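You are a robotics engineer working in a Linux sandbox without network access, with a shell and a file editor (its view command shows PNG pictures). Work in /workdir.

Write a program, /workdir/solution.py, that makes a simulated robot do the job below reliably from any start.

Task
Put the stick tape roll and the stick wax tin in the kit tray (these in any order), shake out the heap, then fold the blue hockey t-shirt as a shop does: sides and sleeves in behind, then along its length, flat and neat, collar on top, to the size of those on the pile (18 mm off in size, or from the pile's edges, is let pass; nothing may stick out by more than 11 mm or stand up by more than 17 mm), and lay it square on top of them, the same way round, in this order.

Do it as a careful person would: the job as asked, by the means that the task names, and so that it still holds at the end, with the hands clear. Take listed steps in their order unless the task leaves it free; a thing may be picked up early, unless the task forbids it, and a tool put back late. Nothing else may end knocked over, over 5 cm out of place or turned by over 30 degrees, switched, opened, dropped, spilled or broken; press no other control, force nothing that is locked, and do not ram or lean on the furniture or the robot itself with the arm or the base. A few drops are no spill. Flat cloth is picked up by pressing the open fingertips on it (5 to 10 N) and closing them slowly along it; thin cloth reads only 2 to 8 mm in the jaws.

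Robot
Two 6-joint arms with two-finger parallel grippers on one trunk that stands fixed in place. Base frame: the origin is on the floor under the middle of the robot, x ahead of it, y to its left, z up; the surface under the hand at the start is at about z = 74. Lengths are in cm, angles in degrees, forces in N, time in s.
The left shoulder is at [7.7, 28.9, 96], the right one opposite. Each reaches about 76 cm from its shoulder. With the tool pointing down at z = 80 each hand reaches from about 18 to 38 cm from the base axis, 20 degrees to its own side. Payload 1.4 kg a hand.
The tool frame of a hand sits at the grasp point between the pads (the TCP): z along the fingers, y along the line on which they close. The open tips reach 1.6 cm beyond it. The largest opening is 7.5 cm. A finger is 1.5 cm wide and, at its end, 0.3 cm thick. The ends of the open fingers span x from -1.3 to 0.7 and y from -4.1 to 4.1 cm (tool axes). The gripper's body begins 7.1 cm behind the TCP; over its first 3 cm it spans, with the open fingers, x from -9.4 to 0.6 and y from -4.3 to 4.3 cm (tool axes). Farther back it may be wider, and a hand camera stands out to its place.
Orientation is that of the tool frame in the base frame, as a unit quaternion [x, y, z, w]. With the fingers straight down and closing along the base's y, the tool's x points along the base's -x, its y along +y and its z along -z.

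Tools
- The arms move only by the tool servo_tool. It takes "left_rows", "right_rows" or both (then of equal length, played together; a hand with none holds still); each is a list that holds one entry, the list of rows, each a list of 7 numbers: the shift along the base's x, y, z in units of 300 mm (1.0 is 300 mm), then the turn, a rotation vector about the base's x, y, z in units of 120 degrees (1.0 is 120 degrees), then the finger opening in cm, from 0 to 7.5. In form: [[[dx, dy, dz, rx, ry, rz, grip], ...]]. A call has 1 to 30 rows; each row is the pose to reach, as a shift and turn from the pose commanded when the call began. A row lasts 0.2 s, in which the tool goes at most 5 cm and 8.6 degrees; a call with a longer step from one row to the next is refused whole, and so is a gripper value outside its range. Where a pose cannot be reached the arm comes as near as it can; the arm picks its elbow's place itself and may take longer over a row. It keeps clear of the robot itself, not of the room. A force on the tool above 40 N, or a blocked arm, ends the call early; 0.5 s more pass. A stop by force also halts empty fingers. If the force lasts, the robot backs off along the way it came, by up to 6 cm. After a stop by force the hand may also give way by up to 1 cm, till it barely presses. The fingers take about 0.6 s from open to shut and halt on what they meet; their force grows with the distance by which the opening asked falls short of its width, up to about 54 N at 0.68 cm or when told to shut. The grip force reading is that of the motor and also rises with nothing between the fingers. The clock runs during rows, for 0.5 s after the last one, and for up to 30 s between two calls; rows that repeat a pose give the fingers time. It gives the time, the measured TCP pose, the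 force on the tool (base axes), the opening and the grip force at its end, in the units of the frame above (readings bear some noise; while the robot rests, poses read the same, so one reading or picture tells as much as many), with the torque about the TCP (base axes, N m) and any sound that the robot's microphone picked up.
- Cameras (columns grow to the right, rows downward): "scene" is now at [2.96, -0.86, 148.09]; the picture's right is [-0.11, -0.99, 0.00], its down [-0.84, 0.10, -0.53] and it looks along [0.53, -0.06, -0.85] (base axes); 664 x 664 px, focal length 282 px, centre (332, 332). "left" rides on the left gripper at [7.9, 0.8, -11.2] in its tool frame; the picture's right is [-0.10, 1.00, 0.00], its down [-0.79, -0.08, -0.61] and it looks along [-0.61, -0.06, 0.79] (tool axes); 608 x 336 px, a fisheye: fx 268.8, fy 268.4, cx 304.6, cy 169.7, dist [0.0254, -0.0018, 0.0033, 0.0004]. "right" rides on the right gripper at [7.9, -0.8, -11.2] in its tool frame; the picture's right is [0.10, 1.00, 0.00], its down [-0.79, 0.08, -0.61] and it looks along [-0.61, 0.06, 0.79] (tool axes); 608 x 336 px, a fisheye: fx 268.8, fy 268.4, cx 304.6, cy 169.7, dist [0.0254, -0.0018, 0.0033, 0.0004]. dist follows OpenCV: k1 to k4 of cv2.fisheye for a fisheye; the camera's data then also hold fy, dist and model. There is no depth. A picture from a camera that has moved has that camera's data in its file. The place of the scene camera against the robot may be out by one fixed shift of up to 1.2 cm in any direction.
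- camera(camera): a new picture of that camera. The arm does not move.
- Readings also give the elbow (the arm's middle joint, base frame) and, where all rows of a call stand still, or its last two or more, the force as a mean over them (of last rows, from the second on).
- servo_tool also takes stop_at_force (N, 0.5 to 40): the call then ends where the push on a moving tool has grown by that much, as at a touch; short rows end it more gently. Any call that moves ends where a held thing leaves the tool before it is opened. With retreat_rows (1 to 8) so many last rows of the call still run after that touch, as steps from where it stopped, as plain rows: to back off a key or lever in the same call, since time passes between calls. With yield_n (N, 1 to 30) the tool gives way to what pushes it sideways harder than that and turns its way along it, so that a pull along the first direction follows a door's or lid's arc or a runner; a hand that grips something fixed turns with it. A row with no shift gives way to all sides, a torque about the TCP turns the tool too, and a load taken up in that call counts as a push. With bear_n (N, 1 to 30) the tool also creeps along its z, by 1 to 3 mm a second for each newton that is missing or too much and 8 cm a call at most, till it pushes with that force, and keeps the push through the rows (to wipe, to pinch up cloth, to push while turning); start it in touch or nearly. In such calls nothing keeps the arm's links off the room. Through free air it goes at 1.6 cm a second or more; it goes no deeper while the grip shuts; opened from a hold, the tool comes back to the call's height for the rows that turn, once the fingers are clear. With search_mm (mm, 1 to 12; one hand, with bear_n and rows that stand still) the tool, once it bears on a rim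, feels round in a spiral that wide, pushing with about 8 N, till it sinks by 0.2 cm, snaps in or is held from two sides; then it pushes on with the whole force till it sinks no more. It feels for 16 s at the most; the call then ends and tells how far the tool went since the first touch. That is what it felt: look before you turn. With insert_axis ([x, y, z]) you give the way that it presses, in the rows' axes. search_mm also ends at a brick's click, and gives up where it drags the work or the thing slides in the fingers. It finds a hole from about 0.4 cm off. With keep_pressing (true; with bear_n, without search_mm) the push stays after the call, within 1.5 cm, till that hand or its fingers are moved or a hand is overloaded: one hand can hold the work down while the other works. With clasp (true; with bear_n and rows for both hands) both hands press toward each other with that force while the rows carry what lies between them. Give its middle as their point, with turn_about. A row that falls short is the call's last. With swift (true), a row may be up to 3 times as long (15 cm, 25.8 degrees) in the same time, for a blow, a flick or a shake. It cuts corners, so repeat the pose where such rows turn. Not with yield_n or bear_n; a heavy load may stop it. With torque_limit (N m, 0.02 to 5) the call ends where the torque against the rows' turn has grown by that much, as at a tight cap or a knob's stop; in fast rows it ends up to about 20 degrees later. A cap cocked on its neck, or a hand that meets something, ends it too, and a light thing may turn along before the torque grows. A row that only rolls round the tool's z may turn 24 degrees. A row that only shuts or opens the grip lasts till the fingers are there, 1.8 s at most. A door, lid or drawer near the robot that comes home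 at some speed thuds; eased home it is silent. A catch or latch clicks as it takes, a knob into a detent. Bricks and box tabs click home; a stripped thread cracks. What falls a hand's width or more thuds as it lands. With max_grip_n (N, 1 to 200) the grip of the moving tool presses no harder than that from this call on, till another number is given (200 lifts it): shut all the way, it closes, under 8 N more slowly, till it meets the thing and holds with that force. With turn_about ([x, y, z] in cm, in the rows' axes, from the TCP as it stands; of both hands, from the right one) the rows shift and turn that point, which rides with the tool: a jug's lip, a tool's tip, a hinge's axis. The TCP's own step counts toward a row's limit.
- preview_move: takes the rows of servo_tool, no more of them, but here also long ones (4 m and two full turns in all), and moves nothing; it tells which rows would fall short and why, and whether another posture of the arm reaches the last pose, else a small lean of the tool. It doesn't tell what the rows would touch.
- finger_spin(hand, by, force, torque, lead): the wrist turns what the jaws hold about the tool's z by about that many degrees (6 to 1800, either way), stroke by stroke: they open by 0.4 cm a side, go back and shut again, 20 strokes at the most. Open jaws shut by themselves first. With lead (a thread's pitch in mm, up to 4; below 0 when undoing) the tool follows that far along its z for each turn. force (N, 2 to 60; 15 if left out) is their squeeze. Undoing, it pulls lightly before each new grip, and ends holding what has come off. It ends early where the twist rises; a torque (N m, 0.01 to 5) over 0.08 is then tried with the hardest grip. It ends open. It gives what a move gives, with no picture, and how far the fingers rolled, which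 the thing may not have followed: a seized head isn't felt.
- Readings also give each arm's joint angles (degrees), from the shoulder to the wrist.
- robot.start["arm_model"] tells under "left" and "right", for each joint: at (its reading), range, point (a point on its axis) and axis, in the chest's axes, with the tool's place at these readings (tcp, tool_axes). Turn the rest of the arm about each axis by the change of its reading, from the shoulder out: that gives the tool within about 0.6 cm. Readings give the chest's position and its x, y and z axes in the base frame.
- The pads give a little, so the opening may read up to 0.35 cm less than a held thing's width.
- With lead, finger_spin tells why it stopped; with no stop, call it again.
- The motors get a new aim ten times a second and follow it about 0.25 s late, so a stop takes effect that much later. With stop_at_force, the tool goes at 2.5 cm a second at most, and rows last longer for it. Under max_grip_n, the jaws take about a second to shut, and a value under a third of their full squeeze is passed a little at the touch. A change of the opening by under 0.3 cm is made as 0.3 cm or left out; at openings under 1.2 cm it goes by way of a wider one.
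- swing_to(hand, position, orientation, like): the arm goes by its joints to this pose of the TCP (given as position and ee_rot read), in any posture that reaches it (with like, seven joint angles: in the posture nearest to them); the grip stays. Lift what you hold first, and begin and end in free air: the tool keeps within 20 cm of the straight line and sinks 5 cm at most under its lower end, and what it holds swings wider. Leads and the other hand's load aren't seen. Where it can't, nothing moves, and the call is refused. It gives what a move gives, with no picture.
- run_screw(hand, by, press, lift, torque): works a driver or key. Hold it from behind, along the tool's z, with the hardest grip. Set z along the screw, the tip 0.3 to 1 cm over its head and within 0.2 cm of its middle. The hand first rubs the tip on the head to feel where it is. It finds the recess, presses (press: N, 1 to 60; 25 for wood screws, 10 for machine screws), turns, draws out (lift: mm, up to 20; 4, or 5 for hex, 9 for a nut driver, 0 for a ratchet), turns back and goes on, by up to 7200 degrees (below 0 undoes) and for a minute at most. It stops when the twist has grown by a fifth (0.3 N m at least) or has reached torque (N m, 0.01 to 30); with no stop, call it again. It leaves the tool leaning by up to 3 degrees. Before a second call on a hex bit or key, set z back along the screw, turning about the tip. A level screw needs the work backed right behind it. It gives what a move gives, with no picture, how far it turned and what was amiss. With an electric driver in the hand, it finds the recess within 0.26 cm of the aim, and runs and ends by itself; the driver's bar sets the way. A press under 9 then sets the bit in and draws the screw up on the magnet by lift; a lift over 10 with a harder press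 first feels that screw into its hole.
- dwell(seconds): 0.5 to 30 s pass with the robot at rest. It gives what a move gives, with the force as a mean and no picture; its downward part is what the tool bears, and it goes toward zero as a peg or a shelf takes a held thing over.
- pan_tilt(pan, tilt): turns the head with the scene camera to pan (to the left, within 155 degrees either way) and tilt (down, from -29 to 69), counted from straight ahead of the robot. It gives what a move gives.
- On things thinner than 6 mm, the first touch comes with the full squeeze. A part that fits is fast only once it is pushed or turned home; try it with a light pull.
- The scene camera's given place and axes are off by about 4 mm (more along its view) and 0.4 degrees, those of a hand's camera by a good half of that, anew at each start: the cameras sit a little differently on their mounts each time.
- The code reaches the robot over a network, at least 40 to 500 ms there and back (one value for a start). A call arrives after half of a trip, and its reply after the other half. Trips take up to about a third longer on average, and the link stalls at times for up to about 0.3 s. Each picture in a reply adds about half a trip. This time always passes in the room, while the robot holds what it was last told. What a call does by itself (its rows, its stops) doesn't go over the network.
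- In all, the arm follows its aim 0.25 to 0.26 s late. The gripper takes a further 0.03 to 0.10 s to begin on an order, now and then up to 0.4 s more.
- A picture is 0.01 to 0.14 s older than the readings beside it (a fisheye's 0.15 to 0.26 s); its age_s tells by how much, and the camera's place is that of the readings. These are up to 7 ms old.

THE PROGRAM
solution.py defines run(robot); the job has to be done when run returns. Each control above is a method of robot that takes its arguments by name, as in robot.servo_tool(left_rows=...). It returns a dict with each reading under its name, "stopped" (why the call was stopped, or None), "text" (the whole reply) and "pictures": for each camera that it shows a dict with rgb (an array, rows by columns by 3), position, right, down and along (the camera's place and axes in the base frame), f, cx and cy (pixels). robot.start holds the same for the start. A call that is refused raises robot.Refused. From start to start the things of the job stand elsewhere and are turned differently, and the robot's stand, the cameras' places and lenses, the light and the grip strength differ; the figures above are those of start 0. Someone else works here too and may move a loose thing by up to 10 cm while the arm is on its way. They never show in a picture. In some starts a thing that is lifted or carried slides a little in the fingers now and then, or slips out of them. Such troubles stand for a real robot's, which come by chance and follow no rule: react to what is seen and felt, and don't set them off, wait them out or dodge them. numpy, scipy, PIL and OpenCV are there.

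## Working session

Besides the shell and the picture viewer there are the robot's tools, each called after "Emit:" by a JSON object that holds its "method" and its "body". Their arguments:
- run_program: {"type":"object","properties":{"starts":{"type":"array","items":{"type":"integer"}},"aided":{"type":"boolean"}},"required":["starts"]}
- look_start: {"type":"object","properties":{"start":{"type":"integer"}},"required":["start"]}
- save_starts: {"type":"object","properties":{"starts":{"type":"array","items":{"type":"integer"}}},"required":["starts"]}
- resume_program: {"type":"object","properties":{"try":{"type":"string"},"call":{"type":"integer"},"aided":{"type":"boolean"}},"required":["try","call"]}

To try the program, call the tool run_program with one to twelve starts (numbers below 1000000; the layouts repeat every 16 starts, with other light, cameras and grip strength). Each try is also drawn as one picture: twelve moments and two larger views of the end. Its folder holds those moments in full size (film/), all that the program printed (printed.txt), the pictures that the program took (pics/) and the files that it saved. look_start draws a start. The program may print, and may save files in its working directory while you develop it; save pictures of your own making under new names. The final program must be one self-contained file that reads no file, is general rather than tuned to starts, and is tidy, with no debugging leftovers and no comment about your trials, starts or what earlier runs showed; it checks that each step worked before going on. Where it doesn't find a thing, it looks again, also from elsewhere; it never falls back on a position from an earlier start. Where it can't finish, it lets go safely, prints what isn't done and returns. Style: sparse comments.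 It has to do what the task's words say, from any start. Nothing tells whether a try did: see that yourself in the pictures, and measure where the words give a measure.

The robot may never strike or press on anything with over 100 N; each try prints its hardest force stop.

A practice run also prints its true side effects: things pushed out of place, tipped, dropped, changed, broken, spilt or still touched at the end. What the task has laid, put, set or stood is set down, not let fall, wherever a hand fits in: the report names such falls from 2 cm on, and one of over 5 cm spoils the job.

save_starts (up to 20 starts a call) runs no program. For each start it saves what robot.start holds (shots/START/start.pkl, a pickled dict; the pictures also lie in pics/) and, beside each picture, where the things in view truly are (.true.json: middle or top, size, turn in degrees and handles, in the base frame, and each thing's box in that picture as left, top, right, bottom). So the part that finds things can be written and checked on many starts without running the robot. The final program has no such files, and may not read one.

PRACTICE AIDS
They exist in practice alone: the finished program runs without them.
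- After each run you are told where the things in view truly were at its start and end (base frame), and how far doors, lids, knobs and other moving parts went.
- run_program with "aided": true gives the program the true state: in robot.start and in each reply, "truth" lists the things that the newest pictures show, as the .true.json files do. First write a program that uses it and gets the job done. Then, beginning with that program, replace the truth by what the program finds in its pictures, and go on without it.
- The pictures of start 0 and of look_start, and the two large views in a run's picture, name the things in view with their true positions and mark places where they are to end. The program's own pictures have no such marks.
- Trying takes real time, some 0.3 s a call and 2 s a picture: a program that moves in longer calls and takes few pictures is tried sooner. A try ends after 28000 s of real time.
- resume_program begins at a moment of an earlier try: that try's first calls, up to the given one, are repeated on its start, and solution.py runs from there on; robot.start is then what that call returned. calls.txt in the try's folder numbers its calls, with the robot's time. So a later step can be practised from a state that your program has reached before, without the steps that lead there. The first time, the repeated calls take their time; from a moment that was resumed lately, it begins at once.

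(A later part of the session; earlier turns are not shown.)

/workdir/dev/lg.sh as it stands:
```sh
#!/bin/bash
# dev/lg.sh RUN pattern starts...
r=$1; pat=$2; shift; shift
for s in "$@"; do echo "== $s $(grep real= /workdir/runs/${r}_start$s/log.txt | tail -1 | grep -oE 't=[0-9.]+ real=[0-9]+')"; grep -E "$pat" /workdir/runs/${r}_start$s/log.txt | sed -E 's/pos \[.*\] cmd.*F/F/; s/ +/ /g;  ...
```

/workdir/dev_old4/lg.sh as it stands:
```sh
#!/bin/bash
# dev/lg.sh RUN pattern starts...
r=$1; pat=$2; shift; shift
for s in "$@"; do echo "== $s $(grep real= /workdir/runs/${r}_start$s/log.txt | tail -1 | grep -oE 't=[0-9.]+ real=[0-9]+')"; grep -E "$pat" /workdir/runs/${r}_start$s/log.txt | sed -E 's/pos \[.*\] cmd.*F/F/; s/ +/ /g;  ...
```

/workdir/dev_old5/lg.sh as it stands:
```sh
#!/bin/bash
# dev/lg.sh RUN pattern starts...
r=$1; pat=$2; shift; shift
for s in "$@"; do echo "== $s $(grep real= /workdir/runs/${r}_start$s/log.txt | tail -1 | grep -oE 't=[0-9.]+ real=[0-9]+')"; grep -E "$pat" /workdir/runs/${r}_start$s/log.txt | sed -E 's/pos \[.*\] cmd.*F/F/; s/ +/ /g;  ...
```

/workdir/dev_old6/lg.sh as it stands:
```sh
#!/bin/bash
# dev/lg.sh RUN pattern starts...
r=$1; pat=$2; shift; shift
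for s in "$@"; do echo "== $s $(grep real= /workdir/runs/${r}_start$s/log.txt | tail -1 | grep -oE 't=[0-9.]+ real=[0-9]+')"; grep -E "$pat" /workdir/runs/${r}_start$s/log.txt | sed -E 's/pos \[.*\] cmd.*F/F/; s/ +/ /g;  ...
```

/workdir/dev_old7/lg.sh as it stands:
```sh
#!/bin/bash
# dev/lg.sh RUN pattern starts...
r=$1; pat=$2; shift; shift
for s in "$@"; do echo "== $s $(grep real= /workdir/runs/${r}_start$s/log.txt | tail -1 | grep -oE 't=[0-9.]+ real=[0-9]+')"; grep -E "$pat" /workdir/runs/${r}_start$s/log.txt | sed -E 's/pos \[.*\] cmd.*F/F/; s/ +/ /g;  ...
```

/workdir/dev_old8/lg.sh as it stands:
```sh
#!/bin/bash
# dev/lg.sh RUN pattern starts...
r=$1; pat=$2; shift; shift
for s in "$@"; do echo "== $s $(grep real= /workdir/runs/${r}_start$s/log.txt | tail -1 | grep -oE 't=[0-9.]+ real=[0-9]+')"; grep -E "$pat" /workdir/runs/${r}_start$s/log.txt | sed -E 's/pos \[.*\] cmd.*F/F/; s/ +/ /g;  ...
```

View /workdir/v/a.png

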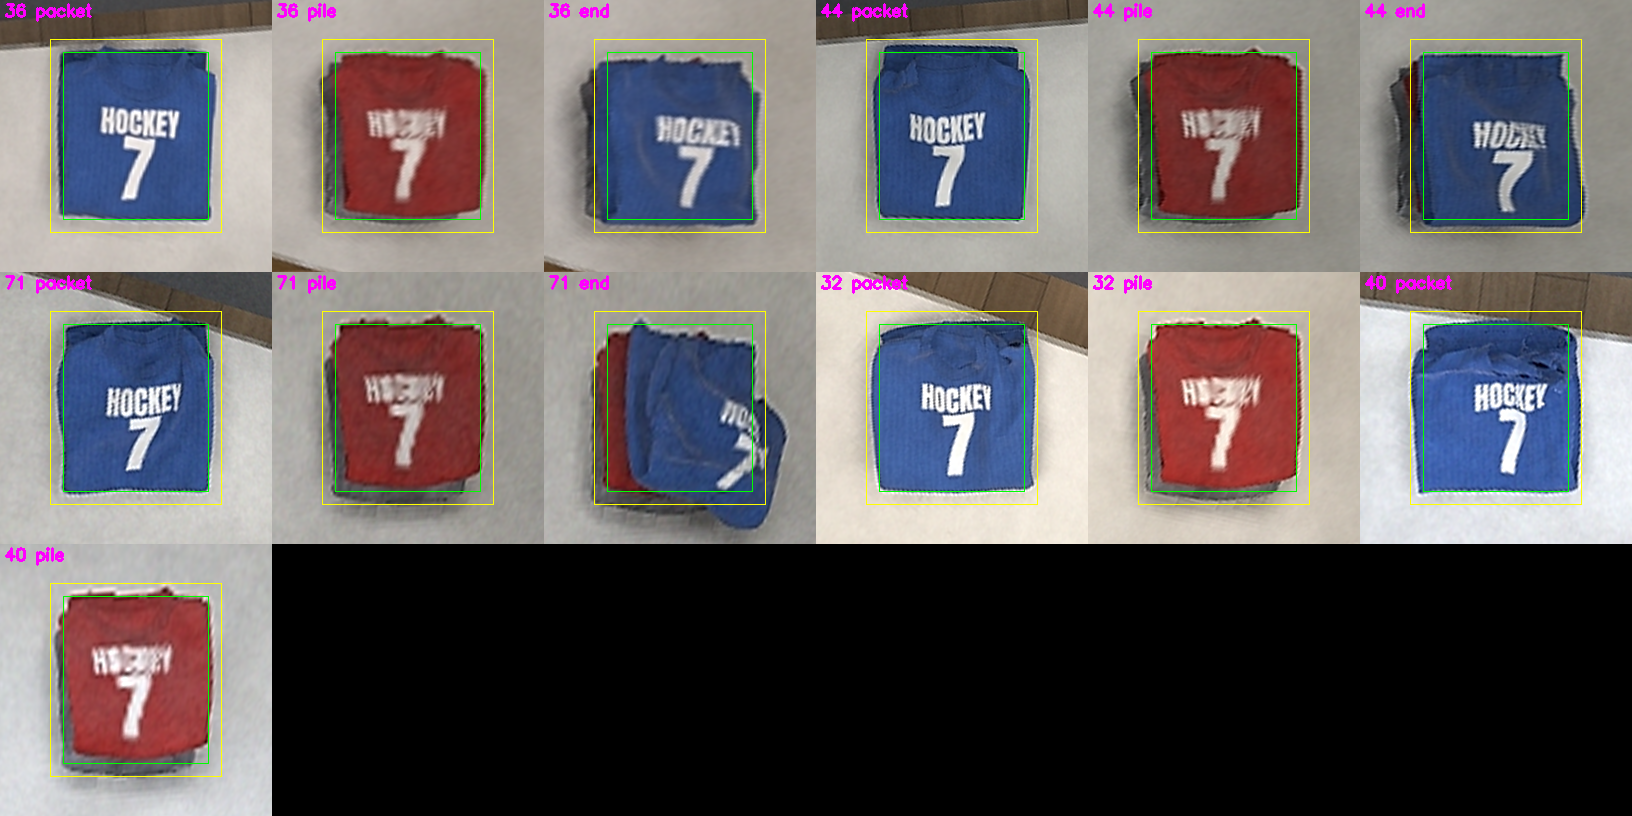

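View /workdir/runs/028_start44/film.png

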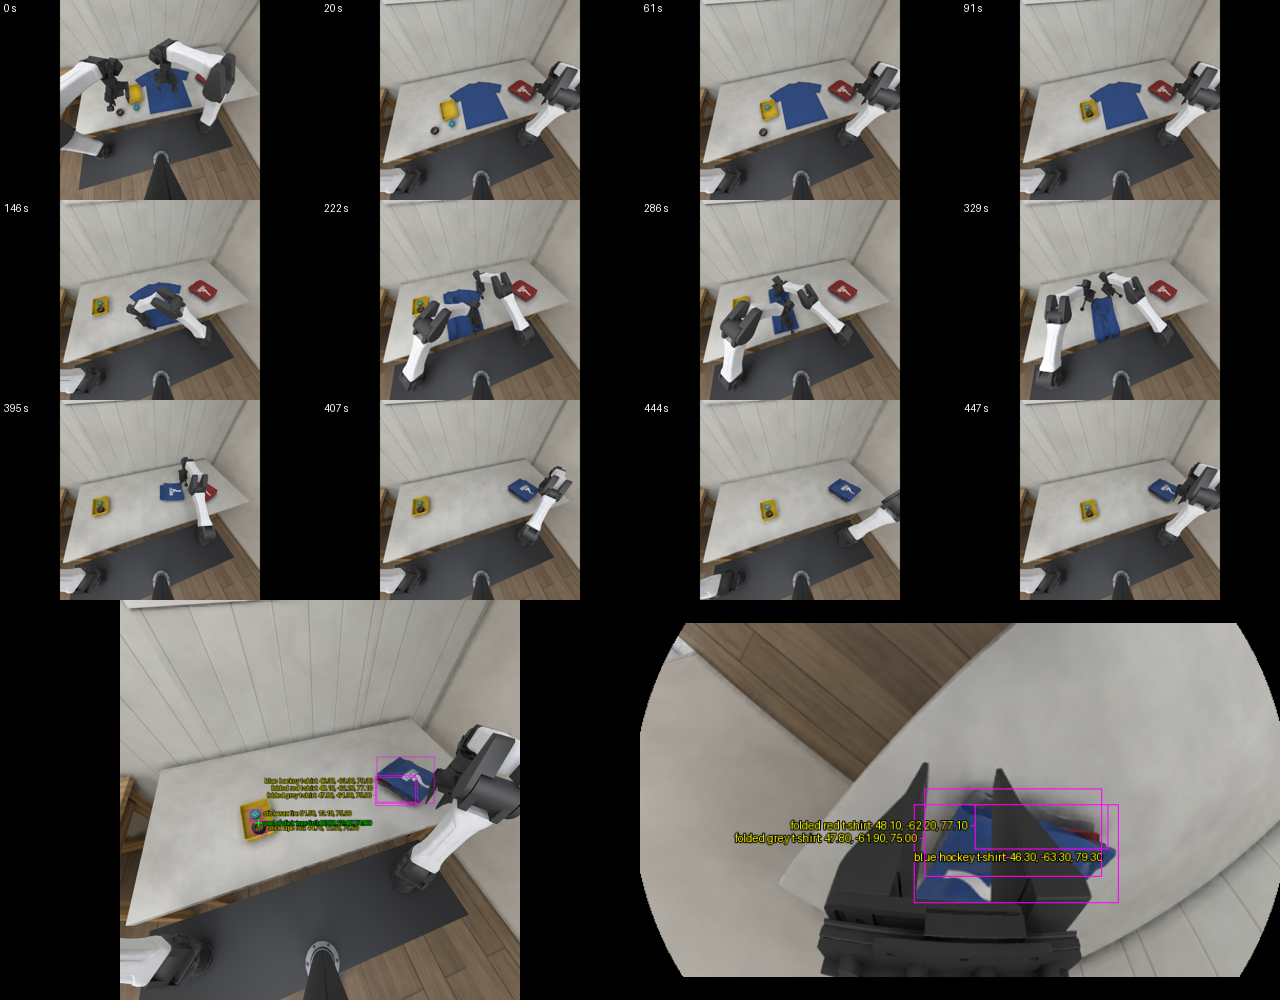

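```bash
cd /workdir; ls runs/028_start44 runs/028_start44/pics | head -40; W=200 dev/lg.sh 028 'PTS (packet|end|tow|down|tug)|PACKET \[|END' 36 44 71 32 40
```

```text
runs/028_start44:
calls.txt
film
film.png
log.txt
mark_107.pkl
mark_132.pkl
mark_156.pkl
mark_163.pkl
mark_188.pkl
mark_216.pkl
mark_60.pkl
mark_76.pkl
pics
printed.txt
solution.py
tags

runs/028_start44/pics:
000_left.json
000_left.png
000_right.json
000_right.png
000_scene.json
000_scene.png
004_scene.json
004_scene.png
006_scene.json
006_scene.png
009_scene.json
009_scene.png
012_scene.json
012_scene.png
013_scene.json
013_scene.png
014_scene.json
014_scene.png
015_scene.json
015_scene.png
018_left.json
== 36 t=342.9 real=3046
 PTS down t=268 hR(25.0,-0.3,75.0) hL(25.7,7.0,76.4) sL(32.6,-1.8,75.3) sR(33.9,4.0,75.3) nk(35.0,3.1,76.9) top 78.4
 PTS packet t=279 hR(25.0,-0.3,75.0) hL(25.5,6.8,75.8) sL(32.5,-1.9,75.4) sR(33.9,3.9,75.4) nk(24.6,3.5,75.0) top 77.8
PACKET [48. 0.7] 175.32 [23.7 21.6] print 63.94 pile [ 42.7 -63.3] 15.95 
 PTS tow t=310 hR(54.3,-23.3,74.9) hL(61.3,-26.2,75.7) sL(51.0,-30.4,75.4) sR(55.9,-33.0,75.4) nk(58.8,-25.4,74.9) top 81.6
 PTS tow t=314 hR(57.6,-41.9,74.9) hL(62.0,-48.1,75.6) sL(51.2,-46.6,75.9) sR(54.6,-50.9,77.0) nk(60.4,-46.1,75.0) top 84.4
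 PTS tow t=316 hR(55.8,-50.5,75.9) hL(58.9,-56.6,76.1) sL(48.8,-53.5,79.7) sR(51.2,-58.5,79.5) nk(56.6,-55.5,75.7) top 84.1
 PTS tow t=318 hR(51.9,-57.3,79.1) hL(53.7,-64.3,79.9) sL(43.9,-59.5,79.6) sR(45.1,-64.9,79.5) nk(52.8,-62.7,79.4) top 83.4
 PTS end t=325 hR(51.9,-57.3,79.1) hL(53.7,-64.3,79.9) sL(43.9,-59.5,79.6) sR(45.1,-64.9,79.5) nk(52.8,-62.7,79.4) top 81.7
END [-0.5 0.7] -0.38 error 0.81 tug 0.68 [-10.1 7.8] [-0.1 -0.2]
== 44 t=437.1 real=3651
 PTS down t=349 hR(25.4,1.0,74.9) hL(26.2,5.2,75.8) sL(35.4,-0.4,75.8) sR(38.5,1.7,75.2) nk(34.0,1.2,78.2) top 80.0
 PTS packet t=362 hR(25.4,0.9,74.9) hL(26.2,5.1,75.3) sL(35.4,-0.4,75.8) sR(38.5,1.7,75.2) nk(26.0,1.4,75.2) top 77.8
PACKET [49.6 -0.3] 175.4 [24.4 21.6] print 60.31 pile [ 48.8 -63.6] 22.68 
 PTS tow t=395 hR(58.2,-20.7,74.9) hL(62.4,-22.5,75.3) sL(55.0,-30.3,75.9) sR(56.1,-33.6,75.0) nk(59.5,-22.5,75.0) top 81.1
 PTS tow t=398 hR(62.0,-39.3,75.0) hL(64.5,-43.2,75.4) sL(54.8,-45.7,77.2) sR(54.4,-48.5,78.2) nk(62.2,-41.9,74.9) top 83.3
 PTS tow t=401 hR(60.8,-47.2,74.9) hL(62.2,-51.3,75.2) sL(52.7,-51.8,80.3) sR(51.5,-54.7,79.0) nk(59.1,-50.5,75.4) top 82.3
 PTS tow t=404 hR(57.7,-55.1,79.0) hL(59.1,-59.8,79.3) sL(48.1,-59.2,80.2) sR(46.4,-61.8,79.0) nk(56.6,-58.8,78.7) top 81.9
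 PTS end t=416 hR(56.8,-56.1,79.1) hL(58.3,-60.6,79.3) sL(47.2,-60.4,80.2) sR(45.6,-63.1,79.0) nk(55.8,-59.7,78.7) top 81.5
END [-0.4 -0.1] -0.5 error 0.5 tug 0.35 [-10.5 -2.6] [ 0.1 -0.1]
== 71 t=559.7 real=5413
 PTS down t=358 hR(28.0,-6.5,75.1) hL(26.4,0.1,75.2) sL(37.6,-1.9,76.3) sR(38.2,-1.0,75.0) nk(35.1,-0.6,77.0) top 79.5
 PTS packet t=367 hR(27.6,-7.3,74.7) hL(25.2,-0.9,74.9) sL(36.6,-1.8,76.3) sR(37.3,-0.9,75.0) nk(25.8,-2.5,74.7) top 78.6
PACKET [48.1 2.5] 197.02 [23.7 21. ] print 59.44 pile [ 57.7 -62.5] -21.06 
 PTS tow t=400 hR(73.0,-24.8,74.7) hL(78.5,-28.9,75.0) sL(68.8,-34.5,76.3) sR(68.4,-35.6,75.0) nk(77.5,-28.2,74.9) top 81.8
 PTS tow t=403 hR(77.3,-42.7,74.7) hL(80.9,-48.7,75.0) sL(70.3,-50.2,77.1) sR(69.6,-51.2,76.1) nk(80.2,-47.7,74.9) top 82.2
 PTS tow t=405 hR(78.0,-54.0,75.1) hL(78.8,-61.2,75.0) sL(69.9,-60.1,80.0) sR(68.7,-60.1,79.3) nk(78.3,-60.6,75.2) top 81.7
 PTS tow t=409 hR(69.5,-63.7,78.9) hL(65.5,-70.1,79.1) sL(58.6,-62.1,80.1) sR(57.8,-61.3,79.2) nk(65.5,-69.6,79.3) top 83.0
 PTS end t=416 hR(67.3,-63.9,78.8) hL(63.4,-70.4,79.1) sL(56.3,-62.4,80.0) sR(55.5,-61.6,79.1) nk(63.3,-69.9,79.3) top 81.9
END [-1.4 -1.7] -8.81 error 3.81 tug 2.88 [-10.2 -7.5] [ 1.5 -1.6]
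 PTS tug t=440 hR(66.9,-64.0,78.8) hL(62.7,-70.8,79.1) sL(55.6,-63.0,79.7) sR(55.1,-61.9,79.1) nk(61.5,-71.2,79.3) top 82.1
 PTS end t=447 hR(66.9,-64.0,78.8) hL(62.7,-70.8,79.1) sL(55.6,-63.0,79.7) sR(55.1,-61.9,79.1) nk(61.5,-71.2,79.3) top 81.9
END [-1.8 -2.3] -7.06 error 4.02 tug 3.27 [-10.2 -7.5] [ 1.2 -1.1]
 PTS tug t=463 hR(66.7,-64.0,78.8) hL(62.5,-71.2,79.1) sL(55.1,-63.9,79.8) sR(54.9,-62.1,79.1) nk(59.8,-72.6,79.2) top 82.2
 PTS end t=470 hR(66.7,-64.0,78.8) hL(62.5,-71.2,79.1) sL(55.1,-63.8,79.8) sR(54.9,-62.1,79.1) nk(59.8,-72.6,79.2) top 82.0
END [-2.2 -2.3] -7.69 error 4.18 tug 3.32 [-10.2 -7.5] [ 1.3 -1.3]
 PTS tug t=486 hR(66.7,-64.6,78.9) hL(62.3,-72.1,79.2) sL(54.5,-65.1,80.0) sR(54.9,-62.8,79.1) nk(58.8,-74.0,78.4) top 83.3
 PTS end t=492 hR(66.7,-64.6,78.9) hL(62.3,-72.1,79.2) sL(54.5,-65.2,80.0) sR(54.9,-62.8,79.1) nk(58.9,-74.0,78.4) top 82.1
END [-2. -3.2] -6.25 error 4.69 tug 4.08 [-10.2 -7.5] [ 0.9 -0.7]
 PTS tug t=542 hR(66.3,-64.9,78.8) hL(61.1,-74.0,78.9) sL(52.3,-67.7,79.8) sR(54.4,-63.3,79.1) nk(54.7,-76.1,74.7) top 81.8
== 32 t=559.3 real=5479
 PTS down t=498 hR(34.4,-14.5,76.6) hL(31.3,-4.3,74.9) sL(36.3,-7.4,74.5) sR(39.0,-4.4,74.4) nk(38.7,-3.4,78.2) top 79.5
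 PTS packet t=512 hR(34.2,-14.6,76.0) hL(31.3,-4.4,74.6) sL(36.3,-7.4,74.5) sR(39.0,-4.4,74.4) nk(29.1,-7.5,75.6) top 78.2
PACKET [52.4 -1.1] 199.79 [23.6 22.2] print 56.69 pile [ 48.6 -53.5] -5.96 
 PTS tow t=535 hR(51.5,-17.3,75.4) hL(62.0,-19.1,74.7) sL(57.1,-22.3,74.7) sR(58.9,-26.0,74.5) nk(60.3,-16.1,74.9) top 81.7
== 40 t=609.2 real=5694
 PTS down t=536 hR(30.5,-17.3,75.3) hL(30.0,-5.7,76.3) sL(38.4,-12.6,74.9) sR(36.4,-10.8,74.4) nk(36.1,-5.3,78.8) top 79.5
 PTS packet t=547 hR(30.5,-17.4,75.1) hL(29.8,-6.0,76.0) sL(38.4,-12.6,74.9) sR(36.4,-10.8,74.5) nk(31.3,-5.8,77.5) top 81.4
PACKET [51.2 -6.9] 188.36 [23.6 23.1] print 58.0 pile [ 61.6 -57.2] -22.56 
```

```bash
cd /workdir; RES=0.19 BOX="(14,82,-38,34)" python3 dev/show.py 5 $(for s in 32 40 71; do ls runs/028_start$s/tags/*{laid,hopped,apart,look}_scene.png | sort | awk -F/ '{t=substr($4,1,4)+0; print t, $0}' | awk -v s=$s '($2~/laid/){on=1} on{print $2}' | head -10; done)
```

```text
(no output)
```

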